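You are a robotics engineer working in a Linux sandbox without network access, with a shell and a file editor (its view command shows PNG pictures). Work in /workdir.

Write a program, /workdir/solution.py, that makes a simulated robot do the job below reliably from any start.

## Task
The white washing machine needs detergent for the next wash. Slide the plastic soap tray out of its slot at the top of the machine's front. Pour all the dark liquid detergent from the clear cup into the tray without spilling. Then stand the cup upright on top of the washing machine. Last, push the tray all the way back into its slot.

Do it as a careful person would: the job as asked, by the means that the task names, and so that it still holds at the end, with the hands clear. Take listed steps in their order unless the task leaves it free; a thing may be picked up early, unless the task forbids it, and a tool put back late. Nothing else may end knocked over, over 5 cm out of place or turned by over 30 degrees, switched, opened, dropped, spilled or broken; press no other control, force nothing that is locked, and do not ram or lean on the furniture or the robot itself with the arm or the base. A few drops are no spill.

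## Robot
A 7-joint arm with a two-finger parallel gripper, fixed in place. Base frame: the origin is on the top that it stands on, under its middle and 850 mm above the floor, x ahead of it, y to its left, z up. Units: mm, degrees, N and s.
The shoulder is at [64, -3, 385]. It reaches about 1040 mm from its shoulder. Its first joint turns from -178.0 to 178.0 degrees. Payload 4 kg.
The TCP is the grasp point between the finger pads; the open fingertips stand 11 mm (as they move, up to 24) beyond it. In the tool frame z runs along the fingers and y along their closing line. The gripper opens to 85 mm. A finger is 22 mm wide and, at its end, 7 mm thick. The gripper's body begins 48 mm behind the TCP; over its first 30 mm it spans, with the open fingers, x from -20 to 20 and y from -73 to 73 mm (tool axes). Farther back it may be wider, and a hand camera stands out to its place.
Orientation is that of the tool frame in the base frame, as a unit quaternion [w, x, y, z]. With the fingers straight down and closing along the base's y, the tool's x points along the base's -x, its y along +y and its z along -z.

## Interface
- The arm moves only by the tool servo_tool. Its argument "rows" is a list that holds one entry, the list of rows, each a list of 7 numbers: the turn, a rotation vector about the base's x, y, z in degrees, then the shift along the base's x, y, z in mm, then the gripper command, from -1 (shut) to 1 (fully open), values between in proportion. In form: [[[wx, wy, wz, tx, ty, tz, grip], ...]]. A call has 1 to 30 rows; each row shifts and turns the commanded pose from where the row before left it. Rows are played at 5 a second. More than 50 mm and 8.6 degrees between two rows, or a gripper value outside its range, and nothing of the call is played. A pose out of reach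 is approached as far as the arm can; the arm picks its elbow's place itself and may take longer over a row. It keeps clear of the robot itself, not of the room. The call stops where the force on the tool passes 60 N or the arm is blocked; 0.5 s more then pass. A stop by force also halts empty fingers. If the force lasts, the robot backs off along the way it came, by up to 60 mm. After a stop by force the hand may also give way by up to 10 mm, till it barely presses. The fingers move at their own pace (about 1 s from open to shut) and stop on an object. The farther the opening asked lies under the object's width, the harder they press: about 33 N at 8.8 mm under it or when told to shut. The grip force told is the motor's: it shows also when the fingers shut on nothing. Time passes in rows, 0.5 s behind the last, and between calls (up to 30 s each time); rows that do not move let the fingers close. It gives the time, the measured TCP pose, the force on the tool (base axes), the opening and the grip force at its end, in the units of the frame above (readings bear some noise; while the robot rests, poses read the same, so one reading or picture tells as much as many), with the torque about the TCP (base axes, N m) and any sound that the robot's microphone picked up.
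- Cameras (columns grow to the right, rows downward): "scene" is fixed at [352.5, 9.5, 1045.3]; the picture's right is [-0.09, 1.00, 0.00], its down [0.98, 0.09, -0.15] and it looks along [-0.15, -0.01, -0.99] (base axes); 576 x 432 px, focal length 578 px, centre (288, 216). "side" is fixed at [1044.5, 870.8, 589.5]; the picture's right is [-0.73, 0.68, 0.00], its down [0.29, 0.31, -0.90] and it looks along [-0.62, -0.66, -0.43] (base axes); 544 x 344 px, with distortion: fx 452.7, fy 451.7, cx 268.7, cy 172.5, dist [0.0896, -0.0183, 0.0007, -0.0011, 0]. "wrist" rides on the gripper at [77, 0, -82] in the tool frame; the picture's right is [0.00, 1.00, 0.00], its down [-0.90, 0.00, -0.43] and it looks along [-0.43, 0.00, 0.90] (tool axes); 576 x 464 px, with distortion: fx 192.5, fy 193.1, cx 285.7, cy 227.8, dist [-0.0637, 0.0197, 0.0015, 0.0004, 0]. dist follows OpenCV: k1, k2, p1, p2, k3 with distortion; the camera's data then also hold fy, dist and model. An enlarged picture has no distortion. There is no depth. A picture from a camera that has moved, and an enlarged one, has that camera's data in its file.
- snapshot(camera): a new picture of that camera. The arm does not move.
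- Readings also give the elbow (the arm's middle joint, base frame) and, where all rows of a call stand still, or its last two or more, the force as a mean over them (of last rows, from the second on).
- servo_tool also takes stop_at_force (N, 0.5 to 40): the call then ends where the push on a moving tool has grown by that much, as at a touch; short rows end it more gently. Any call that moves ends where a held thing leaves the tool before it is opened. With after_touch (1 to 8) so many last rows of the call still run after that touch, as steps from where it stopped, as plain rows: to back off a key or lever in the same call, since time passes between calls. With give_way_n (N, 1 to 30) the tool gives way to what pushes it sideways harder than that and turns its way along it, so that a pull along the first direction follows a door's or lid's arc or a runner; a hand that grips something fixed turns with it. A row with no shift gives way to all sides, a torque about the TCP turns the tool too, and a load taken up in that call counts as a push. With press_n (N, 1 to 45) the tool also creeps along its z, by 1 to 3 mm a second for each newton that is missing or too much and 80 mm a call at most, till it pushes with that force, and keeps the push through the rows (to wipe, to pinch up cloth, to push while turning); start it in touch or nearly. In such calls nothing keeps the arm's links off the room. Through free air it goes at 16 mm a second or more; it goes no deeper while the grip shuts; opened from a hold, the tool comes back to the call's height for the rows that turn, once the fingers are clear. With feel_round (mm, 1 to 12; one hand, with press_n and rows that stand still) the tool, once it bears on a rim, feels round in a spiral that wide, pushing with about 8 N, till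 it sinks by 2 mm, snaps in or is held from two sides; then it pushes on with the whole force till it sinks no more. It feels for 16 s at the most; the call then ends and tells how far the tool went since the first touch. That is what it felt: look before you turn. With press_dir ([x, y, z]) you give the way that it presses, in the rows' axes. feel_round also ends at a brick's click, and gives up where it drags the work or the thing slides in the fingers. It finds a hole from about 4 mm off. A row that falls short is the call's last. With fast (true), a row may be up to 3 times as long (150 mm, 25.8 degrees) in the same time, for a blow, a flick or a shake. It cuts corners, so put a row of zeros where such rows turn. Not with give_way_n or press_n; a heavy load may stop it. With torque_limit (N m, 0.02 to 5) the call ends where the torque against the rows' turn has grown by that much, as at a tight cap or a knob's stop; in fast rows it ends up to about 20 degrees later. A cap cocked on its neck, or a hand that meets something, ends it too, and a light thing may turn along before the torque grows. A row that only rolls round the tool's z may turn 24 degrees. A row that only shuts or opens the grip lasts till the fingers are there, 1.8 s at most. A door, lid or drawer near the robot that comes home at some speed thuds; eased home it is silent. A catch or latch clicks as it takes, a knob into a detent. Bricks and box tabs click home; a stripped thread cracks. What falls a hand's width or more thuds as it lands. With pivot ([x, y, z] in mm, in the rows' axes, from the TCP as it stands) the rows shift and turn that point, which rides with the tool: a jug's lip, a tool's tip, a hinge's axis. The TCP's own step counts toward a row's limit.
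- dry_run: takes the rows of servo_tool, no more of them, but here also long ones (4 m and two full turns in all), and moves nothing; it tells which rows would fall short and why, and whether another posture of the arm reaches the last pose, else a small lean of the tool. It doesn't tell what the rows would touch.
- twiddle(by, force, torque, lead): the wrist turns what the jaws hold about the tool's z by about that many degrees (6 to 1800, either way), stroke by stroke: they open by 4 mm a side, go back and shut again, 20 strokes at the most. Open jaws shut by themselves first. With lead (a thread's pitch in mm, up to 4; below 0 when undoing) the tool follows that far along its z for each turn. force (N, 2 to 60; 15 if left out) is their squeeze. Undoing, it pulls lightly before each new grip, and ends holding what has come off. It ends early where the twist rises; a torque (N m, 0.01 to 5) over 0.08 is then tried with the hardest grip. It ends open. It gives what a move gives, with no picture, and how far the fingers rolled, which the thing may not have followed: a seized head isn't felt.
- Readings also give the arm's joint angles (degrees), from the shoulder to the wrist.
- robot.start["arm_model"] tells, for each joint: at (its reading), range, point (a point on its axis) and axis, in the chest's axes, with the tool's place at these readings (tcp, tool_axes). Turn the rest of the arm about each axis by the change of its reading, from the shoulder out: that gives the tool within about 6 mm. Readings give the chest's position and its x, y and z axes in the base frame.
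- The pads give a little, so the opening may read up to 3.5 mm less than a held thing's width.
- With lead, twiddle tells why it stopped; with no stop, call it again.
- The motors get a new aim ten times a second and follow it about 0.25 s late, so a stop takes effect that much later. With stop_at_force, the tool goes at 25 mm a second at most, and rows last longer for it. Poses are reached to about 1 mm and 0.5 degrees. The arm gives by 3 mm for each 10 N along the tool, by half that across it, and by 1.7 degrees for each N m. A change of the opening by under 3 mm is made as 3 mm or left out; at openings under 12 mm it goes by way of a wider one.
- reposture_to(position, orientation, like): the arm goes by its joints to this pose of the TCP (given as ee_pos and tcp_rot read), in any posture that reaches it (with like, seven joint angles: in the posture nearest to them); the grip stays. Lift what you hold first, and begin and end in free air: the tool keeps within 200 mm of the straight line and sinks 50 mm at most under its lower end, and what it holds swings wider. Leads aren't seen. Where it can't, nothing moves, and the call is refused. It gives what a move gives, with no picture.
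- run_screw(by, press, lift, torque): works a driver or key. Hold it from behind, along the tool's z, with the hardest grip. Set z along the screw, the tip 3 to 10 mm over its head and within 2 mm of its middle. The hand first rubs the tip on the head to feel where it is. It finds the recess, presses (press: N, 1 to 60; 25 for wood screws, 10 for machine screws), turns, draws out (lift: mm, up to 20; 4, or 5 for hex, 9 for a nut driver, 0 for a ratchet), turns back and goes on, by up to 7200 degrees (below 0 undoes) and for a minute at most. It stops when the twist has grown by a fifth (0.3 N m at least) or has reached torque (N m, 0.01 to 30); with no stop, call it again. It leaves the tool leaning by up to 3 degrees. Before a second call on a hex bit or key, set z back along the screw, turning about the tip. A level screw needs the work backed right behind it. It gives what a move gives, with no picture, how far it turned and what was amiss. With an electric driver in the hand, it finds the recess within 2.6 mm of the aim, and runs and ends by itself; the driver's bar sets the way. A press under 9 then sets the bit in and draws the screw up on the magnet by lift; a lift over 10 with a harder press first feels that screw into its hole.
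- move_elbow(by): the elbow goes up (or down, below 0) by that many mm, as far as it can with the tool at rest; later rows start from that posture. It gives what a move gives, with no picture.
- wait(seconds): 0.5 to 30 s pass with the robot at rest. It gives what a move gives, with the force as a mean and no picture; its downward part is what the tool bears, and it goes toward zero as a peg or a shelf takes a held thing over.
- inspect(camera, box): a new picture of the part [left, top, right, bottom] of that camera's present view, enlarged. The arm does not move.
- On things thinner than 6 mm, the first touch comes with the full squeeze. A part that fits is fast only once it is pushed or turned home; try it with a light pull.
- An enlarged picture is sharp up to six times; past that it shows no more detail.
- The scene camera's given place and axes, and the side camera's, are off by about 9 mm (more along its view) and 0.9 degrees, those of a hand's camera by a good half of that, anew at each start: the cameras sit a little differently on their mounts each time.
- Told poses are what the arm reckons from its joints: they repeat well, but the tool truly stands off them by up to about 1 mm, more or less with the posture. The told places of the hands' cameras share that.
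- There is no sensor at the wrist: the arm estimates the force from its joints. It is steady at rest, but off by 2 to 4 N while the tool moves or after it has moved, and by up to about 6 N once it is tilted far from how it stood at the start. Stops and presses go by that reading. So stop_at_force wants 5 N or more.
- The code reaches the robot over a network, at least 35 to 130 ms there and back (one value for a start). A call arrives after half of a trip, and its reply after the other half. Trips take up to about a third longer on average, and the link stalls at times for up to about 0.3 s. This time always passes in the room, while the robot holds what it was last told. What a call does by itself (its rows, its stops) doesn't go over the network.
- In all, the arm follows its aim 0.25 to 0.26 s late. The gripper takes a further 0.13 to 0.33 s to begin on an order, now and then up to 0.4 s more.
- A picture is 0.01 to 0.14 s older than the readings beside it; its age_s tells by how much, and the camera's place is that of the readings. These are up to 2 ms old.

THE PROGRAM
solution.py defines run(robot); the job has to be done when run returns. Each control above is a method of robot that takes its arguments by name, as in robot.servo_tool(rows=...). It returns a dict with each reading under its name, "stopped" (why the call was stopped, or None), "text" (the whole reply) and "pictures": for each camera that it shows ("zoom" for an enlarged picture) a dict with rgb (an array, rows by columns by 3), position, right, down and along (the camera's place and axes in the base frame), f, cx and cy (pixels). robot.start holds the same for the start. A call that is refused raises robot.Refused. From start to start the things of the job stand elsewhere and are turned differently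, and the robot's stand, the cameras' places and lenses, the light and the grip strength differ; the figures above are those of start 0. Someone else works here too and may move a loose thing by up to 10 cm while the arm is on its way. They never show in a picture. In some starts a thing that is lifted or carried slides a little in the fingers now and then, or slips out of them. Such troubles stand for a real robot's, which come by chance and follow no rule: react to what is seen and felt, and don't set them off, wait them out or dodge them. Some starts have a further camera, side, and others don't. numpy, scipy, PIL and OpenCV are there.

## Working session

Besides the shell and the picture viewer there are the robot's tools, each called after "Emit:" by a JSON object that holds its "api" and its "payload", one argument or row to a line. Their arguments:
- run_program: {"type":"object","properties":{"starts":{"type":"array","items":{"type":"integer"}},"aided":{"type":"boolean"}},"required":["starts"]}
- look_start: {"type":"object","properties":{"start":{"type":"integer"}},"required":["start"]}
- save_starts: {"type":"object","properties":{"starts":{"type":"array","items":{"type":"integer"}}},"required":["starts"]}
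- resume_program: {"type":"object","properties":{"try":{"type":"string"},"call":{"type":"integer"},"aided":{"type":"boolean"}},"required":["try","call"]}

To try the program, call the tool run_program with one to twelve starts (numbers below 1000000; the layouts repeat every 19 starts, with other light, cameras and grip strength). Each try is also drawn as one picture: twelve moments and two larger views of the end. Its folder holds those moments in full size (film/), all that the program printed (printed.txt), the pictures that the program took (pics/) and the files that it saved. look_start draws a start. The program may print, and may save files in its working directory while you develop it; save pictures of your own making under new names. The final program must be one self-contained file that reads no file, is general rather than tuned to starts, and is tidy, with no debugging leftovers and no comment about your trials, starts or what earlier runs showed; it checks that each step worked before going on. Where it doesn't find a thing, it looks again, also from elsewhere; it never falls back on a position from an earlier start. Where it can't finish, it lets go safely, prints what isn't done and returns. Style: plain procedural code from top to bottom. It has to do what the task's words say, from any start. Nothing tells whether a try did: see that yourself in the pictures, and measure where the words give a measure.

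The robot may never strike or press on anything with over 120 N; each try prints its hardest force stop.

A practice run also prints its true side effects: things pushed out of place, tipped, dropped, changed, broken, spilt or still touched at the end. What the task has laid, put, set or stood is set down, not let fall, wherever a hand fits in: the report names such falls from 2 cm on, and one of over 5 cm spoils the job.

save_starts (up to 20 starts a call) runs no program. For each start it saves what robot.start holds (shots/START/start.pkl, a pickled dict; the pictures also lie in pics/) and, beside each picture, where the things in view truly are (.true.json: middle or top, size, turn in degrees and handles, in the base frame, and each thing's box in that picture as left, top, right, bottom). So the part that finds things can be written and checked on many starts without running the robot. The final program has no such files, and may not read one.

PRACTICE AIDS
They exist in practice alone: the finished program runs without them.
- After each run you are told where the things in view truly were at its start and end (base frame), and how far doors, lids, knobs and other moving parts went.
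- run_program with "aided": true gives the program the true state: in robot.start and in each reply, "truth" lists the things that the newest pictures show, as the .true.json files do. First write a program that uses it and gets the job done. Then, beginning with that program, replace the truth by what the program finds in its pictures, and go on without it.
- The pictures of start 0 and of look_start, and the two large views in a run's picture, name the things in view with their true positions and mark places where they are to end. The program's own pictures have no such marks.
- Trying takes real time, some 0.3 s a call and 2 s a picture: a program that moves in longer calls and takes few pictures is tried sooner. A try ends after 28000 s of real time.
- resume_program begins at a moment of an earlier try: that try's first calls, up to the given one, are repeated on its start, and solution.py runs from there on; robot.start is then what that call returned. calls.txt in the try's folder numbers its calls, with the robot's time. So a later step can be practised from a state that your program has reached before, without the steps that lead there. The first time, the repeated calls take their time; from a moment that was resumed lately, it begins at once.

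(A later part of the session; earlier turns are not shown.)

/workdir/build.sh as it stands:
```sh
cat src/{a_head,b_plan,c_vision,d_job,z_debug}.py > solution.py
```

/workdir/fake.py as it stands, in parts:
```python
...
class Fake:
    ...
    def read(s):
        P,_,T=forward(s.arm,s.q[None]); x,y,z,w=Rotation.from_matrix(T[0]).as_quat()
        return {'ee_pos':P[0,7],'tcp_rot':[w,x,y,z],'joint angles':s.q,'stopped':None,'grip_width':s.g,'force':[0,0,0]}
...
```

```bash
cd /workdir; cat src/c_vision.py; cat src/z_debug.py; cat fake.py
```

```text
# ---------------------------------------------------------------- pictures

def pixels_of(picture, points):
    """Where points of the base frame fall in the picture. Points behind the camera fall outside it."""
    offsets = np.asarray(points, float) - picture["position"]
    depth = offsets @ picture["along"]
    x, y = (offsets @ picture[axis] / depth.clip(1e-3) for axis in ("right", "down"))
    seen = (depth > 1) & (np.hypot(x, y) < 2)
    x, y = x.clip(-2, 2), y.clip(-2, 2)
    k1, k2, p1, p2, k3 = picture.get("dist", np.zeros(5))
    r2 = x * x + y * y
    scale = 1 + r2 * (k1 + r2 * (k2 + r2 * k3))
    column = picture["cx"] + picture["f"] * (x * scale + 2 * p1 * x * y + p2 * (r2 + 2 * x * x))
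    row = picture["cy"] + picture.get("fy", picture["f"]) * (y * scale + p1 * (r2 + 2 * y * y) + 2 * p2 * x * y)
    return np.where(seen, row, -9), np.where(seen, column, -9)


def sample(picture, image, points):
    """The image's values at points of the base frame, NaN where they are out of view."""
    return ndimage.map_coordinates(image, pixels_of(picture, points), order=1, cval=np.nan)


def brightness(picture, blur=0.6):
    return ndimage.gaussian_filter(picture["rgb"].mean(2, dtype=np.float32), blur) + 5


def tint(picture, channel, other):
    """The logarithm of one colour channel's ratio to another."""
    smooth = [ndimage.gaussian_filter(picture["rgb"][..., i].astype(np.float32), 0.8) + 8 for i in (channel, other)]
    return np.log(smooth[0] / smooth[1])


def contrast(bright, dark):
    """From -1 to 1: how much brighter the first is. 0 where either is out of view."""
    return np.nan_to_num(np.tanh(6 * (bright - dark) / (bright + dark)))


def patch(xs, ys, z=0.0, count=12):
    """A grid of points over a level rectangle."""
    return np.array([(x, y, z) for x in np.linspace(*xs, count) for y in np.linspace(*ys, count)])


def outline_scores(view, cell):
    """For each cell of a view from above: how well a bright rectangle like the top shows round it."""
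    half = np.round(np.array([TOP_X, TOP_Y]) / cell).astype(int)
    score = 0
    for axis in (0, 1):
        step = contrast(np.roll(view, -1, axis), np.roll(view, 1, axis))
        rise = ndimage.uniform_filter1d(step, 2 * half[1 - axis], 1 - axis)
        score = score + np.roll(rise, half[axis], axis) - np.roll(rise, -half[axis], axis)
    return score / 4


def layout_score(picture, shades, warmths, washer):
    """How well the shades and the warmth of the top and of what lies round it fit the washer's pose."""
    white, found = np.percentile(shades, 88), []
    for xs, ys, shade, warmth in SURROUNDINGS:
        values = np.array([sample(picture, image, to_base(washer, patch(xs, ys))) for image in (shades, warmths)])
        values = values[:, values[0] > 0.35 * white]
        level, colour = np.median(values, 1) if values.shape[1] > 20 else (np.nan, np.nan)
        found.append((np.log(level / white / shade), 3 * (colour - warmth)))
    misfits = [abs(found[0][0]), *np.abs(np.subtract(found[1:], found[0])).sum(1)]
    return np.nansum(0.2 - np.clip(misfits, 0, 0.55))


def washer_guesses(pictures):
    """Poses of the washer that fit the pictures, as (score, washer), best first."""
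    cell, yaws = 12.0, np.arange(0, 180, 2)
    span = np.arange(-110, 111) * cell
    plane = np.stack(np.meshgrid(span, span, [0.0], indexing="ij"), -1)[:, :, 0]
    views = [(picture, brightness(picture), tint(picture, RED, BLUE)) for picture in pictures]
    scores = np.zeros((len(yaws), len(span), len(span)))
    for picture, image, _ in views:
        found = np.array([outline_scores(sample(picture, image, plane @ turn(UP, yaw).T), cell) for yaw in yaws])
        scores += (found + 3 * ndimage.maximum_filter(found, (1, 3, 3))) / 4
    peaks = np.argwhere(scores == ndimage.maximum_filter(scores, (5, 7, 7)))
    guesses = []
    for k, i, j in peaks[np.argsort(-scores[tuple(peaks.T)])[:60]]:
        for yaw in (yaws[k], yaws[k] + 180):
            washer = washer_at(*(turn(UP, yaws[k]) @ plane[i, j])[:2], yaw)
            layout = sum(layout_score(*view, washer) for view in views)
            guesses.append((scores[k, i, j] + 0.3 * layout, washer))
    return sorted(guesses, key=lambda guess: -guess[0])


def edge(start, end, bright_side, count=12):
    """Points along a straight edge, each with the direction to its brighter side."""
    return np.stack([np.linspace(start, end, count), np.tile(bright_side, (count, 1))], 1)


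def edge_score(picture, image, points, sides, reach):
    """From -1 to 1: how well edges show at the points, looking `reach` mm to either side."""
    return contrast(*(sample(picture, image, points + sign * reach * sides) for sign in (1, -1))).mean(-1)


def best_fit(score, spans, steps):
    """The values within plus or minus `spans` with the best score, by ever finer grids. Also gives that score.
    `score` takes rows of values and how far apart the first of them lie."""
    grid = np.array(list(product(np.linspace(-1, 1, steps), repeat=len(spans)))) * spans
    best, spacing = 0, 2 * spans[0] / (steps - 1)
    while True:
        scores = score(best + grid, spacing)
        best = best + grid[scores.argmax()]
        if spacing < 0.3:
            return best, scores.max()
        grid, spacing = grid / 4, spacing / 4


def camera_offset(picture, position, tool):
    """How far the wrist camera sits off its told place, in the tool's frame, from the look of the open fingers."""
    right = np.vstack([edge(*line, count=6) for line in FINGER_EDGES])
    edges = np.vstack([right, right * [1, -1, 1]])
    image = brightness(picture)

    def score(offsets, spacing):
        points = position + (edges[:, 0] - offsets[:, None]) @ tool.T
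        return edge_score(picture, image, points, edges[:, 1] @ tool.T, 0.5 + 0.5 * spacing)
    return best_fit(score, (21, 18, 26), 29)


def fit_washer(picture, washer):
    """The washer's pose near the given one at which the edges of its top show best, and how well they do."""
    edges = np.vstack([edge((-TOP_X, -265, 0), (-TOP_X, 60, 0), EAST, 24),
                       edge((-290, TOP_FRONT, 0), (200, TOP_FRONT, 0), NORTH, 30),
                       edge((HANDLE_X[0] + 5, HANDLE_Y, HANDLE_Z[1]), (HANDLE_X[1] - 5, HANDLE_Y, HANDLE_Z[1]), NORTH, 14),
                       edge((HANDLE_X[0], HANDLE_Y + 3, HANDLE_Z[1]), (HANDLE_X[0], FACE_Y - 10, HANDLE_Z[1]), EAST, 3),
                       edge((HANDLE_X[1], HANDLE_Y + 3, HANDLE_Z[1]), (HANDLE_X[1], FACE_Y - 10, HANDLE_Z[1]), -EAST, 3)])
    image, corner = brightness(picture), np.array([-200, -200, 0])

    def score(changes, spacing):
        points = (edges[:, 0] - corner) @ turn(UP, -changes[:, 2]) + corner + changes[:, None] * [1, 1, 0]
        return edge_score(picture, image, to_base(washer, points), edges[:, 1] @ washer["axes"].T, 1.5 + 0.5 * spacing)
    change, quality = best_fit(score, (60, 60, 5), 25)
    middle = to_base(washer, corner + change * [1, 1, 0] - turn(UP, change[2]) @ corner)
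    return washer_at(*middle[:2], washer["yaw"] + change[2]), quality


def fit_tray(picture, washer):
    """How far the tray stands out, by the edges of its handle and its front, and how well these show."""
    (left, right), z = HANDLE_X, HANDLE_Z[1]
    edges = np.vstack([edge((left + 5, HANDLE_Y, z), (right - 5, HANDLE_Y, z), NORTH, 16),
                       edge((left, HANDLE_Y + 3, z), (left, FACE_Y - 10, z), EAST, 4),
                       edge((right, HANDLE_Y + 3, z), (right, FACE_Y - 10, z), -EAST, 4),
                       edge((PANEL_X[0] + 5, FACE_Y, PANEL_TOP), (left - 15, FACE_Y, PANEL_TOP), NORTH, 4),
                       edge((right + 15, FACE_Y, PANEL_TOP), (PANEL_X[1] - 5, FACE_Y, PANEL_TOP), NORTH, 4),
                       edge((PANEL_X[0] + 5, PANEL_BACK, PANEL_TOP), (PANEL_X[1] - 5, PANEL_BACK, PANEL_TOP), -NORTH, 12)])
    outs = np.arange(-8, TRAVEL + 12, 0.5)
    points = to_base(washer, edges[:, 0] - outs[:, None, None] * NORTH)
    scores = edge_score(picture, brightness(picture), points, edges[:, 1] @ washer["axes"].T, 2.5)
    return outs[scores.argmax()], scores.max()


def balanced(picture, washer):
    """The picture's colours, scaled so that the washer's top is 1 in each."""
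    rgb = ndimage.gaussian_filter(picture["rgb"].astype(np.float32), (0.6, 0.6, 0))
    points = to_base(washer, patch((-280, 280), (-255, 255), count=40))
    top = np.column_stack([sample(picture, rgb[..., i], points) for i in range(3)])
    top = top[top.mean(1) > 0.7 * np.percentile(rgb, 90)]
    return rgb / (np.median(top, 0) if len(top) > 20 else np.percentile(rgb, 90, (0, 1)))


def blobs_on_top(picture, washer, mask, height):
    """The mask's patches as they lie on a level above the washer's top: for each, its points in the washer's frame."""
    cell = 3.0
    grid = np.stack(np.meshgrid(np.arange(-TOP_X - 40, TOP_X + 40, cell), np.arange(-TOP_Y - 40, TOP_Y + 40, cell),
                                [height], indexing="ij"), -1)[:, :, 0]
    found = sample(picture, mask.astype(np.float32), to_base(washer, grid)) > 0.5
    labels, count = ndimage.label(ndimage.binary_opening(found, iterations=2))
    blobs = [grid[labels == i + 1] for i in range(count)]
    return [blob for blob in blobs if len(blob) * cell ** 2 > 600 and (abs(blob.mean(0)[:2]) < (TOP_X, TOP_Y + 10)).all()]


def liquid_outline(picture, feet, levels):
    """For upright cups filled to `levels`: points round the liquid as the camera sees it, and the ways outward."""
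    outward = turn(UP, np.arange(0, 360, 7.5))[:, :, 0]
    eye = picture["position"] - feet
    facing = eye @ outward.T > cup_radius(eye[:, 2:]) - CUP_WALL
    heights = np.where(facing, CUP_WALL, levels[:, None])[..., None]
    return feet[:, None] + outward * (cup_radius(heights) - CUP_WALL) + heights * UP, outward


def liquid_mask(colours, least=1.08):
    """Where balanced colours are dark and blue, with at least `least` times more blue than red or green."""
    red, green, blue = colours.transpose(2, 0, 1)
    return (blue > least * np.maximum(red, green) + 0.015) & (green < 0.6)


def cup_in(picture, washer):
    """The foot of the upright cup whose dark liquid shows best on the top, or None."""
    colours = balanced(picture, washer)
    liquid = liquid_mask(colours)
    image = (1.6 * colours[..., GREEN] - 0.6 * colours[..., BLUE]).clip(0.35, 0.9) + 0.2
    cup, best = None, 0.45
    for blob in blobs_on_top(picture, washer, liquid, 15):
        middle = to_base(washer, blob.mean(0) * [1, 1, 0])
        pixel = np.linalg.norm(picture["position"] - middle) / picture["f"]

        def score(changes, spacing):
            points, outward = liquid_outline(picture, middle + changes * [1, 1, 0], 35 + changes[:, 2])
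            return edge_score(picture, image, points, outward, 1.3 * pixel + 0.5 * spacing)
        change, quality = best_fit(score, (44, 44, 22), 23)
        foot = middle + change * [1, 1, 0]
        surface = sample(picture, liquid * 1.0, foot + patch((-18, 18), (-18, 18), 25 + change[2]))
        if quality > best and np.nan_to_num(surface).mean() > 0.35:
            cup, best = foot, quality
    return cup


def clutter_in(picture, washer, margin):
    """Boxes round the coloured things on the top other than the liquid, such as a sponge."""
    red, green, blue = balanced(picture, washer).transpose(2, 0, 1)
    coloured = (np.maximum(red, green) > 1.25 * blue + 0.03) & (np.abs(green - red) > 0.05)
    blobs = blobs_on_top(picture, washer, coloured, CLUTTER_HEIGHT / 2)
    return [(*(blob.min(0)[:2] - margin), 0, *(blob.max(0)[:2] + margin), CLUTTER_HEIGHT, 0) for blob in blobs]


import pickle as _pk, time as _time, sys as _sys, traceback as _tb
_N = [0]; _JOB = {}; _LOG = open("log.txt", "w")
def LOG(*a): print(*a, file=_LOG, flush=True)
def DEBUG(job, tag): job["robot"].snapshot(camera="wrist")
def _callers():
    f = _sys._getframe(2); names = []
    while f and len(names) < 6:
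        if f.f_code.co_name not in ("play", "follow", "move", "shift", "call", "travel", "look", "lead_cup", "go_to_best", "look_down_on", "look_at_tray", "wrapper"): names.append(f.f_code.co_name)
        if "job" in f.f_locals: _JOB["job"] = f.f_locals["job"]
        f = f.f_back
    return names
class _Log:
    def __init__(s, robot): s.r = robot; s.start = robot.start; s.Refused = robot.Refused; s.t = _time.process_time(); s.n = 0
    def __getattr__(s, name):
        def call(**kw):
            cpu = _time.process_time() - s.t; s.n += 1; names = _callers()
            try: r = getattr(s.r, name)(**kw)
            except s.Refused as e:
                LOG("REFUSED", name, e); s.t = _time.process_time(); raise
            if name == "snapshot":
                _N[0] += 1; job = _JOB["job"]
                _pk.dump(dict(pic=r["pictures"][kw["camera"]], truth=r.get("truth"), r={k: v for k, v in job["reading"].items() if k not in ("pictures", "truth")},
                              job={k: v for k, v in job.items() if k not in ("robot", "reading")}), open(f"k{_N[0]:03d}_{names[0]}_{kw['camera']}.pkl", "wb"))
                LOG(f"#{s.n} picture k{_N[0]:03d}", kw["camera"])
            elif "ee_pos" in r:
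                extra = {k: v for k, v in r.items() if k not in ('stopped','text','time_s','ee_pos','tcp_rot','force','ft_torque','grip_width','grip_force','joint angles','elbow',"joints allow a turn about the tool's z of",'chest position','chest axes','truth','pictures','mean force') and not k.startswith("stopped in")}
                dev = " dev %.0f" % np.abs(np.array(kw["like"]) - r["joint angles"]).max() if "like" in kw else ""
                job = _JOB["job"]; p = to_washer(job["washer"], r["ee_pos"]) if "washer" in job else np.array(r["ee_pos"])
                LOG(f"#{s.n} {r['time_s']:.1f} {names[1]}/{names[0]} {name[:5]} p{p.round(1).tolist()} F{[round(x) for x in r['force']]} w{r['grip_width']}/{r['grip_force']} q{[round(x) for x in r['joint angles']]}{dev}", (r["stopped"] or "")[:70], extra or "", f"cpu {cpu:.1f}" if cpu > 1 else "")
            s.t = _time.process_time()
            return r
        return call
def _watch(name, show):
    f = globals()[name]
    def wrapper(*a, **k):
        r = f(*a, **k); LOG("   >", name, show(r, *a)); return r
    globals()[name] = wrapper
_watch("camera_offset", lambda r, *a: (r[0].round(1).tolist(), round(float(r[1]), 2)))
_watch("washer_guesses", lambda r, *a: [(round(float(s), 2), w["origin"][:2].round().tolist(), int(w["yaw"])) for s, w in r[:3]])
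_watch("fit_washer", lambda r, *a: (r[0]["origin"][:2].round(1).tolist(), round(float(r[0]["yaw"]), 2), round(float(r[1]), 2)))
_watch("fit_tray", lambda r, *a: (float(r[0]), round(float(r[1]), 2)))
_watch("cup_in", lambda r, p, w: None if r is None else (r[:2].round(1).tolist(), to_washer(w, r)[:2].round(1).tolist()))
_watch("detergent_in_hand", lambda r, *a: r)
_watch("route", lambda r, *a: None if r is None else len(r))
_run = run
def run(robot):
    try: _run(_Log(robot))
    except Exception:
        LOG(_tb.format_exc()); print(_tb.format_exc()[-400:])
def PULLTEST(job, tool):
    n = job["washer"]["axes"][:, 1]; f0 = np.array(job["reading"]["force"]); p0 = pose_now(job)[0]; out = []
    if job["tray_out"] > 3: return
    for i in range(14):
        shift(job, -2.5 * n, step=2.5); out.append(round(float((job["reading"]["force"] - f0) @ n)))
        if (p0 - pose_now(job)[0]) @ n > 9: break
    LOG("CATCH", out, "grip", job["reading"]["grip_force"], "lean", np.degrees(np.arccos(abs(tool[2, 1]))).round())
# kinematic stand-in for the robot, for checking the planner without the simulator
exec(open('tv.py').read()); exec(open('src/d_job.py').read())
class Fake:
    class Refused(Exception): pass
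    def __init__(s,start): s.start=start; s.arm=arm_model(start); s.q=np.array(start['joint angles']); s.g=85.2; s.Q=[]
    def read(s):
        P,_,T=forward(s.arm,s.q[None]); x,y,z,w=Rotation.from_matrix(T[0]).as_quat()
        return {'ee_pos':P[0,7],'tcp_rot':[w,x,y,z],'joint angles':s.q,'stopped':None,'grip_width':s.g,'force':[0,0,0]}
    def servo_tool(s,rows,**kw):
        P,_,T=forward(s.arm,s.q[None]); p,T=P[0,7],T[0]
        for r in rows[0]:
            p=p+r[3:6]; T=Rotation.from_rotvec(np.radians(r[:3])).as_matrix()@T
            s.q=inverse(s.arm,s.q[None],p[None],T[None],3)[0][0]; s.Q.append(s.q)
            s.g=max((r[6]+1)*42.6, 28 if p[2]<-70 else 0)
        return s.read()
    def reposture_to(s,position,orientation,like): s.q=np.array(like); s.n+=1; return s.read()
    def wait(s,seconds): return s.read()
    n=0
def DEBUG(*a): pass
PULLTEST=look=DEBUG
OUT=[]
def say(*a): OUT.append(' '.join(map(str,a)))
_post=postures
def postures(job,paths,costs,*a):
    w=_post(job,paths,costs,*a); f=sys._getframe(1).f_code.co_name
    if f!='look_down_on' or not w: say(f[:6],'%.1f(%.1f);'%(w[0][0],costs[w[0][1]]) if w else None)
    return w
_route=route
def route(*a):
    t=time.time(); r=_route(*a)
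    if r is None or len(r)>6 or time.time()-t>2: say('[route',None if r is None else len(r),'%.0fs]'%(time.time()-t))
    return r
def trial(i,cup=None,robot=None,part='all'):
    st,W,c,T=shot(i); OUT.clear()
    if robot is not None:
        W=washer_at(*(-turn(UP,robot[2])@[*robot[:2],0])[:2],robot[2])
    rb=Fake(st); job={"robot": rb, "reading": st, "arm": arm_model(st), "opening": FULL_OPENING,"tray_out": 0.0, "sightings": {}, "pushes":0}
    job['aim']=pose_now(job); job['washer']=W
    if robot is None: job['sightings']['scene']=clutter_in(st['pictures']['scene'],W,25)
    if cup is not None: c=to_base(job['washer'],[*cup,0])
    say(i,'robot',to_washer(job['washer'],[0,0,0])[:2].round(),W['yaw'],'cup',to_washer(job['washer'],c)[:2].round())
    t0=time.time()
    try:
        if part!='cup':
            look_at_tray(job,0); job['tray_out']=pull_handle(job,0); look_at_tray(job,job['tray_out'])
            if job['tray_out']<60: job['tray_out']=pull_handle(job,1); look_at_tray(job,75)
            draw_tray_out(job)
        job['tray_out']=200; look_at_tray(job,200)
        if part!='tray':
            az,pitch=go_before_cup(job,c); p,T=grasp_pose(c,az,pitch); say('grasp',round(az-azimuth_of(c-job['arm']['foot'])),pitch)
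            move(job,p-STAND_OFF*T[:,2],T); move(job,p,T); held=held_as_grasped(c,p,T); shift(job,25*UP)
            cost,carry,tip=plan_pour(job,joints_now(job),held); say('pour %.1f'%cost)
            follow(job,*carry); follow(job,*tip); follow(job,tip[0][::-1],tip[1][::-1])
            follow(job,*plan_set_down(job,held)); say('at',to_washer(W,foot_now(job,held))[:2].round()); shift(job,-40*UP); back_off(job)
        if part!='cup': push_tray_home(job); look_at_tray(job,0)
    except (RuntimeError,TypeError) as e: say('FAIL',e)
    say('n',rb.n,'%.0fs'%(time.time()-t0))
    return ' '.join(OUT)
if __name__=='__main__':
    from multiprocessing import Pool
    with Pool(2) as P:
        for l in P.imap(trial,map(int,sys.argv[1:])): print(l,flush=True)
```

```bash
cd /workdir; sh build.sh; python3 -c "import ast;ast.parse(open('solution.py').read())"; wc -l solution.py; ls runs
```

```text
1097 solution.py
002_start7
003_start7
004_start7
005_start7
006_start7
007_start7
008_start2
009_start0
009_start11
009_start12
009_start18
009_start5
009_start9
012_start7
```

Emit:
{"api": "run_program", "payload": {
  "starts": [0,5]
}}

```text
start 0: the program ran to its end; ended at 166 s after 74 calls; force stops 0; side effects: none; picture: runs/013_start0/film.png
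truly, at the start (base frame, mm): apron washer soap drawer middle [366.0, 93.0, -80.0], slid to 0.0 (shut 0.0, open 200.0); blending cup middle [440.0, -266.0, 48.0], turned -2.0 degrees; apron washer top top [180.0, -105.0, 0.0], turned 180.0 degrees; apron washer program dial middle [185.0, 184.0, -73.0], turned to -0.0 degrees (shut 0.0, open 315.0); apron dryer start button middle [545.0, 196.0, -89.0], slid to -0.0 (shut 0.0, open 2.0)
truly, at the end (base frame, mm): apron washer soap drawer middle [366.0, 293.0, -80.0], slid to 199.9 (shut 0.0, open 200.0); blending cup middle [213.0, -133.0, 48.0], turned 9.0 degrees; apron washer top top [180.0, -105.0, 0.0], turned 180.0 degrees; sponge middle [50.0, -294.0, 16.0]; apron washer program dial middle [185.0, 184.0, -73.0], turned to -0.0 degrees (shut 0.0, open 315.0); apron dryer start button middle [545.0, 196.0, -89.0], slid to -0.0 (shut 0.0, open 2.0)
truly, parts that move: apron washer soap drawer slides from 0 (shut) to 200 (open) mm: 0 at the start, 0 to 200 on the way, 199.9 at the end; apron washer program dial turns from 0 (shut) to 315 (open) degrees: -0 at the start, -0 to -0 on the way, -0 at the end; apron dryer start button slides from 0 (shut) to 2 (open) mm: -0 at the start, -0 to -0 on the way, -0 at the end; apron dryer power button slides from 0 (shut) to 2 (open) mm: -0 at the start, -0 to -0 on the way, -0 at the end; apron dryer program dial turns from 0 (shut) to 315 (open) degrees: -0 at the start, -0 to -0 on the way, -0 at the end; apron washer door turns from 0 (shut) to 130 (open) degrees: 0 at the start, 0 to 0 on the way, 0 at the end; apron washer power button slides from 0 (shut) to 2 (open) mm: -0 at the start, -0 to -0 on the way, -0 at the end
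raceback (most recent call last):
  File "solution.py", line 1088, in run
    try: _run(_Log(robot))
         ~~~~^^^^^^^^^^^^^
  File "solution.py", line 1037, in run
    stand_cup(job, job["held"])
    ~~~~~~~~~^^^^^^^^^^^^^^^^^^
  File "solution.py", line 1017, in stand_cup
    raise RuntimeError("the cup could not be stood on the washer")
RuntimeError: the cup could not be stood on the washer

start 5: the program ran to its end; ended at 227 s after 100 calls; force stops 0; side effects: none; picture: runs/013_start5/film.png
truly, at the start (base frame, mm): apron washer soap drawer middle [534.0, -143.0, -80.0], slid to 0.0 (shut 0.0, open 200.0); blending cup middle [523.0, -168.0, 48.0], turned 13.0 degrees; apron washer top top [720.0, 55.0, 0.0], turned 0.0 degrees; apron dryer start button middle [355.0, -246.0, -89.0], slid to -0.0 (shut 0.0, open 2.0); apron dryer power button middle [250.0, -246.0, -89.0], slid to -0.0 (shut 0.0, open 2.0)
truly, at the end (base frame, mm): apron washer soap drawer middle [534.0, -143.0, -80.0], slid to 0.0 (shut 0.0, open 200.0); blending cup middle [690.0, 53.0, 48.0], turned 25.0 degrees; apron washer top top [720.0, 55.0, 0.0], turned 0.0 degrees; apron washer program dial middle [715.0, -235.0, -73.0], turned to -0.0 degrees (shut 0.0, open 315.0); apron dryer start button middle [355.0, -246.0, -89.0], slid to -0.0 (shut 0.0, open 2.0); apron dryer power button middle [250.0, -246.0, -89.0], slid to -0.0 (shut 0.0, open 2.0); apron washer power button middle [870.0, -227.0, -89.0], slid to -0.0 (shut 0.0, open 2.0)
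truly, parts that move: apron washer soap drawer slides from 0 (shut) to 200 (open) mm: 0 at the start, 0 to 200 on the way, 0 at the end; apron dryer start button slides from 0 (shut) to 2 (open) mm: -0 at the start, -0 to -0 on the way, -0 at the end; apron dryer power button slides from 0 (shut) to 2 (open) mm: -0 at the start, -0 to -0 on the way, -0 at the end; apron washer program dial turns from 0 (shut) to 315 (open) degrees: -0 at the start, -0 to -0 on the way, -0 at the end; apron washer power button slides from 0 (shut) to 2 (open) mm: -0 at the start, -0 to -0 on the way, -0 at the end; apron dryer program dial turns from 0 (shut) to 315 (open) degrees: -0 at the start, -0 to -0 on the way, -0 at the end; apron washer door turns from 0 (shut) to 130 (open) degrees: 0 at the start, 0 to 0 on the way, 0 at the end; apron washer start button slides from 0 (shut) to 2 (open) mm: -0 at the start, -0 to -0 on the way, -0 at the end
```

```bash
cd /workdir; cut -c1-230 runs/013_start0/log.txt
```

```text
   > camera_offset ([-2.3, 0.6, -5.5], 0.77)
   > washer_guesses [(1.38, [168.0, -108.0], 180), (1.34, [177.0, -102.0], 178), (1.04, [168.0, 12.0], 180)]
   > route 1
#1 6.2 run/locate_washer repos p[-189.6, -174.6, 174.8] F[0, -1, 1] w85.1/0.1 q[14, 24, 2, 131, -1, 25, 79] dev 1   cpu 3.2
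#2 7.4 locate_washer/set_opening servo p[-189.9, -175.0, 174.9] F[0, -1, 1] w85.1/0.0 q[14, 24, 2, 131, -1, 25, 79]   
#3 8.2 run/locate_washer servo p[-189.9, -175.0, 174.9] F[0, -1, 1] w85.1/0.0 q[14, 24, 2, 131, -1, 25, 79]   
#4 picture k001 wrist
   > fit_washer ([174.9, -105.4], 180.1, 0.72)
#5 11.1 pull_handle/set_opening servo p[-183.3, -172.1, 174.9] F[0, -2, 1] w45.3/0.0 q[14, 24, 2, 131, -1, 25, 79]   cpu 1.0
   > route 4
#6 13.7 open_tray/pull_handle repos p[-273.2, -283.3, 171.2] F[1, 0, 0] w45.3/0.1 q[22, 30, -1, 124, -12, 12, 79] dev 0   cpu 1.0
#7 16.4 open_tray/pull_handle repos p[-389.1, -473.6, 88.8] F[4, 0, -1] w45.3/0.2 q[41, 54, -4, 105, -52, -23, 83] dev 2   
#8 19.1 open_tray/pull_handle repos p[-333.2, -482.9, -26.0] F[4, -3, -2] w45.3/0.0 q[62, 79, -4, 87, -88, -55, 82] dev 1   
#9 21.7 open_tray/pull_handle repos p[-131.6, -341.9, -81.9] F[5, -6, 0] w45.3/0.2 q[82, 104, -6, 68, -125, -90, 83] dev 3   
#10 22.5 open_tray/pull_handle servo p[-131.9, -342.3, -81.7] F[5, -5, -1] w45.3/0.1 q[82, 104, -7, 67, -125, -90, 83]   
#11 25.1 open_tray/pull_handle servo p[-163.0, -311.3, -89.5] F[5, -5, 0] w45.3/0.0 q[78, 105, -4, 72, -122, -86, 81]   
#12 26.9 pull_handle/set_opening servo p[-162.8, -312.2, -90.9] F[5, -3, 0] w27.6/32.9 q[78, 105, -5, 71, -122, -86, 82]   
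#13 27.9 pull_handle/PULLTEST servo p[-162.7, -312.4, -91.0] F[6, -4, -2] w27.6/33.2 q[78, 105, -5, 71, -122, -86, 82]   
#14 28.9 pull_handle/PULLTEST servo p[-162.7, -312.7, -91.1] F[6, -10, -4] w27.6/33.0 q[78, 105, -5, 70, -122, -86, 82]   
#15 29.9 pull_handle/PULLTEST servo p[-162.6, -318.9, -91.2] F[5, -4, -3] w27.1/32.9 q[78, 106, -5, 69, -123, -87, 83]   
#16 30.9 pull_handle/PULLTEST servo p[-162.5, -320.2, -91.1] F[6, -8, -2] w27.1/33.4 q[78, 105, -5, 69, -122, -87, 83]   
#17 31.9 pull_handle/PULLTEST servo p[-162.4, -323.1, -91.4] F[5, -6, -2] w27.1/32.8 q[78, 106, -5, 69, -122, -87, 84]   
CATCH [2, 7, 2, 6, 3] grip 32.8 lean 14.0
#18 35.0 open_tray/pull_handle servo p[-162.8, -385.6, -91.4] F[4, -6, 0] w27.1/32.8 q[80, 108, -5, 54, -124, -94, 94]   
#19 36.8 pull_handle/set_opening servo p[-162.9, -385.6, -89.5] F[5, -5, 0] w44.9/0.0 q[80, 107, -5, 55, -124, -94, 93]   
#20 38.2 open_tray/pull_handle servo p[-138.5, -410.0, -84.0] F[5, -5, 0] w44.9/0.0 q[82, 108, -7, 50, -125, -98, 95]   
   > route 3
#21 41.3 open_tray/measure_tray repos p[-378.6, -574.7, 6.8] F[4, -3, -2] w44.9/0.1 q[62, 80, -4, 76, -83, -56, 86] dev 1   
#22 44.2 open_tray/measure_tray repos p[-391.9, -525.5, 109.0] F[3, 0, -2] w44.9/0.0 q[42, 53, -3, 101, -42, -15, 78] dev 1   
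#23 47.1 open_tray/measure_tray repos p[-189.8, -227.0, 174.9] F[-1, 0, 1] w44.9/0.1 q[20, 26, -2, 127, 2, 27, 66] dev 2   
#24 49.1 measure_tray/set_opening servo p[-189.9, -227.2, 174.7] F[-1, -1, 1] w84.9/0.0 q[20, 26, -2, 127, 2, 27, 67]   
#25 49.9 open_tray/measure_tray servo p[-189.9, -227.2, 174.7] F[-1, -1, 1] w84.9/0.0 q[20, 26, -2, 127, 2, 27, 67]   
#26 picture k002 wrist
   > fit_tray (74.0, 0.8)
#27 52.5 draw_tray_out/set_opening servo p[-189.9, -227.2, 174.7] F[-1, -1, 1] w0.0/26.8 q[20, 26, -2, 127, 2, 27, 67]   
   > route 2
#28 54.3 open_tray/draw_tray_out repos p[-240.0, -376.1, 141.7] F[0, -2, 1] w0.0/26.2 q[36, 38, -4, 110, 10, 29, 48] dev 1   
#29 56.1 open_tray/draw_tray_out repos p[-232.5, -343.3, 46.9] F[-1, -3, 1] w0.0/26.7 q[49, 58, 4, 94, 18, 48, 29] dev 1   
#30 56.9 open_tray/draw_tray_out servo p[-231.0, -344.7, 47.1] F[-1, -2, 1] w0.0/26.1 q[49, 58, 4, 94, 18, 48, 29]   
#31 61.3 open_tray/draw_tray_out servo p[-231.8, -307.3, -34.4] F[-1, -3, 2] w0.0/26.5 q[48, 67, 6, 96, 21, 36, 27]   
#32 66.1 open_tray/draw_tray_out servo p[-231.5, -408.2, -33.3] F[0, -5, 4] w0.0/22.5 q[52, 71, 2, 79, 17, 50, 25]   
#33 70.2 open_tray/draw_tray_out servo p[-231.1, -442.6, -32.9] F[-1, -3, 2] w0.0/26.9 q[54, 73, 1, 72, 16, 56, 25] stopped in row 17: the force on the tool changed by as much as was ask  
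#34 71.4 open_tray/draw_tray_out servo p[-231.8, -429.5, -33.9] F[-1, -4, 2] w0.0/26.6 q[54, 73, 2, 74, 17, 54, 25]   
#35 72.8 open_tray/draw_tray_out servo p[-231.1, -467.7, 47.4] F[0, -2, 2] w0.0/26.6 q[55, 66, 0, 70, 16, 66, 26]   
   > route 2
#36 74.7 open_tray/measure_tray repos p[-224.7, -396.8, 116.7] F[-1, -3, 1] w0.0/26.3 q[44, 48, 0, 95, 8, 49, 40] dev 0   
#37 76.6 open_tray/measure_tray repos p[-190.3, -315.1, 175.4] F[0, -1, 2] w0.0/26.3 q[33, 29, -2, 119, 1, 32, 55] dev 0   
#38 79.0 measure_tray/set_opening servo p[-190.0, -315.2, 175.1] F[-1, -2, 1] w84.9/0.0 q[33, 29, -2, 119, 1, 32, 55]   
#39 79.8 open_tray/measure_tray servo p[-190.0, -315.2, 175.1] F[-1, -2, 1] w84.9/0.2 q[33, 29, -2, 119, 1, 32, 55]   
#40 picture k003 wrist
   > fit_tray (200.0, 0.62)
#41 80.8 take_cup/find_cup servo p[-190.0, -315.2, 175.1] F[-1, -2, 1] w84.9/0.1 q[33, 29, -2, 119, 1, 32, 55]   
#42 picture k004 scene
   > cup_in ([440.1, -272.7], [-264.9, 167.7])
#43 83.1 go_before_cup/set_opening servo p[-190.0, -315.2, 175.1] F[-1, -2, 1] w84.9/0.1 q[33, 29, -2, 119, 1, 32, 55]   cpu 1.0
   > route 3
#44 86.0 take_cup/go_before_cup repos p[-342.7, -342.8, 135.1] F[2, 0, -1] w84.9/0.1 q[28, 40, -3, 121, -39, -11, 32] dev 0   
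#45 88.9 take_cup/go_before_cup repos p[-370.4, -87.3, 145.7] F[2, -4, 1] w84.9/0.0 q[25, 51, -3, 123, -78, -53, 7] dev 2   
#46 90.8 take_cup/go_before_cup repos p[-247.1, 61.3, 185.7] F[2, -6, 3] w84.9/0.0 q[20, 58, -1, 126, -100, -70, -4] dev 2   
#47 91.6 empty_cup/take_cup servo p[-247.5, 61.0, 185.5] F[2, -6, 3] w84.9/0.0 q[20, 58, -1, 126, -100, -70, -4]   
#48 picture k005 wrist
   > cup_in ([440.8, -268.0], [-265.7, 163.0])
#49 93.7 empty_cup/take_cup servo p[-248.0, 56.3, 96.1] F[2, -5, 2] w84.9/0.0 q[21, 73, 0, 118, -98, -69, -12]   
#50 94.5 empty_cup/take_cup servo p[-248.0, 56.2, 96.5] F[2, -6, 2] w84.9/0.1 q[21, 73, 0, 119, -98, -69, -12]   
#51 picture k006 wrist
   > cup_in ([440.9, -267.2], [-265.7, 162.2])
#52 97.8 empty_cup/take_cup servo p[-257.1, 107.0, 77.7] F[2, -6, 3] w84.9/0.1 q[16, 76, 4, 118, -90, -65, -15]   
#53 98.7 empty_cup/take_cup servo p[-257.0, 106.9, 77.8] F[2, -6, 3] w84.9/0.0 q[16, 76, 4, 118, -90, -65, -15]   
#54 picture k007 wrist
   > cup_in ([440.3, -266.3], [-265.1, 161.3])
#55 102.0 empty_cup/take_cup servo p[-264.7, 157.5, 58.7] F[2, -5, 3] w84.9/0.0 q[11, 79, 8, 116, -82, -63, -17]   
#56 102.8 empty_cup/take_cup servo p[-264.7, 157.2, 58.8] F[2, -5, 4] w84.9/0.0 q[11, 79, 8, 116, -82, -63, -17]   
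#57 picture k008 wrist
   > cup_in ([439.8, -267.1], [-264.6, 162.1])
#58 105.3 take_cup/set_opening servo p[-264.7, 156.8, 59.4] F[2, -5, 3] w70.8/31.2 q[11, 79, 8, 116, -83, -63, -16]   
#59 106.9 empty_cup/take_cup servo p[-264.9, 157.1, 83.7] F[1, -5, 0] w70.8/31.3 q[11, 75, 9, 119, -83, -63, -15]   
#60 113.6 empty_cup/pour servo p[-312.8, -226.4, 109.1] F[4, -5, -2] w70.8/30.1 q[50, 72, -8, 120, -84, -78, -11]   
#61 117.2 empty_cup/pour servo p[-232.2, -370.1, 108.9] F[7, -4, -3] w70.8/31.5 q[68, 73, -14, 120, -84, -86, -11]   
#62 122.2 empty_cup/pour servo p[-169.8, -383.7, 45.1] F[1, -2, -1] w69.9/29.1 q[41, 58, -30, 125, -80, -49, 12]   
#63 128.8 empty_cup/pour servo p[-184.9, -379.0, 21.8] F[-2, -1, 1] w69.9/27.9 q[5, 70, -49, 104, -123, -44, 85]   
#64 135.4 empty_cup/pour servo p[-217.6, -371.8, 33.3] F[-1, 1, 4] w69.9/27.3 q[-3, 94, -62, 62, -148, -87, 123]   
#65 146.0 empty_cup/pour wait p[-217.6, -371.8, 33.2] F[-1, 1, 4] w69.9/27.7 q[-3, 94, -62, 62, -148, -87, 123]   
#66 picture k009 wrist
#67 152.7 empty_cup/pour servo p[-174.8, -381.5, 44.2] F[4, -4, -3] w69.9/27.3 q[71, 75, -17, 119, -84, -76, -14]   
#68 155.5 empty_cup/pour servo p[-206.8, -374.2, 109.1] F[6, -4, -1] w69.9/27.6 q[74, 73, -12, 120, -88, -82, -12]   
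#69 156.3 pour/detergent_in_hand servo p[-206.5, -374.6, 109.1] F[6, -3, -2] w69.9/27.6 q[74, 73, -12, 120, -88, -83, -12]   
#70 picture k010 wrist
   > detergent_in_hand False
#71 157.2 run/stand_cup servo p[-206.5, -374.5, 109.1] F[6, -4, -2] w69.9/27.2 q[74, 73, -12, 120, -88, -83, -12]   
#72 picture k011 scene
#73 164.1 run/stand_cup servo p[-131.1, -52.8, 109.3] F[2, -5, 3] w69.9/27.9 q[36, 72, -9, 118, -127, -71, -13]   
#74 165.9 run/stand_cup servo p[-83.3, -20.6, 109.5] F[0, -5, 2] w39.1/1.2 q[27, 71, -8, 118, -134, -69, -12] stopped in row 7: the held thing left the tool; the commanded pose is   
Traceback (most recent call last):
  File "solution.py", line 1088, in run
    try: _run(_Log(robot))
         ~~~~^^^^^^^^^^^^^
  File "solution.py", line 1037, in run
    stand_cup(job, job["held"])
    ~~~~~~~~~^^^^^^^^^^^^^^^^^^
  File "solution.py", line 1017, in stand_cup
    raise RuntimeError("the cup could not be stood on the washer")
RuntimeError: the cup could not be stood on the washer
```

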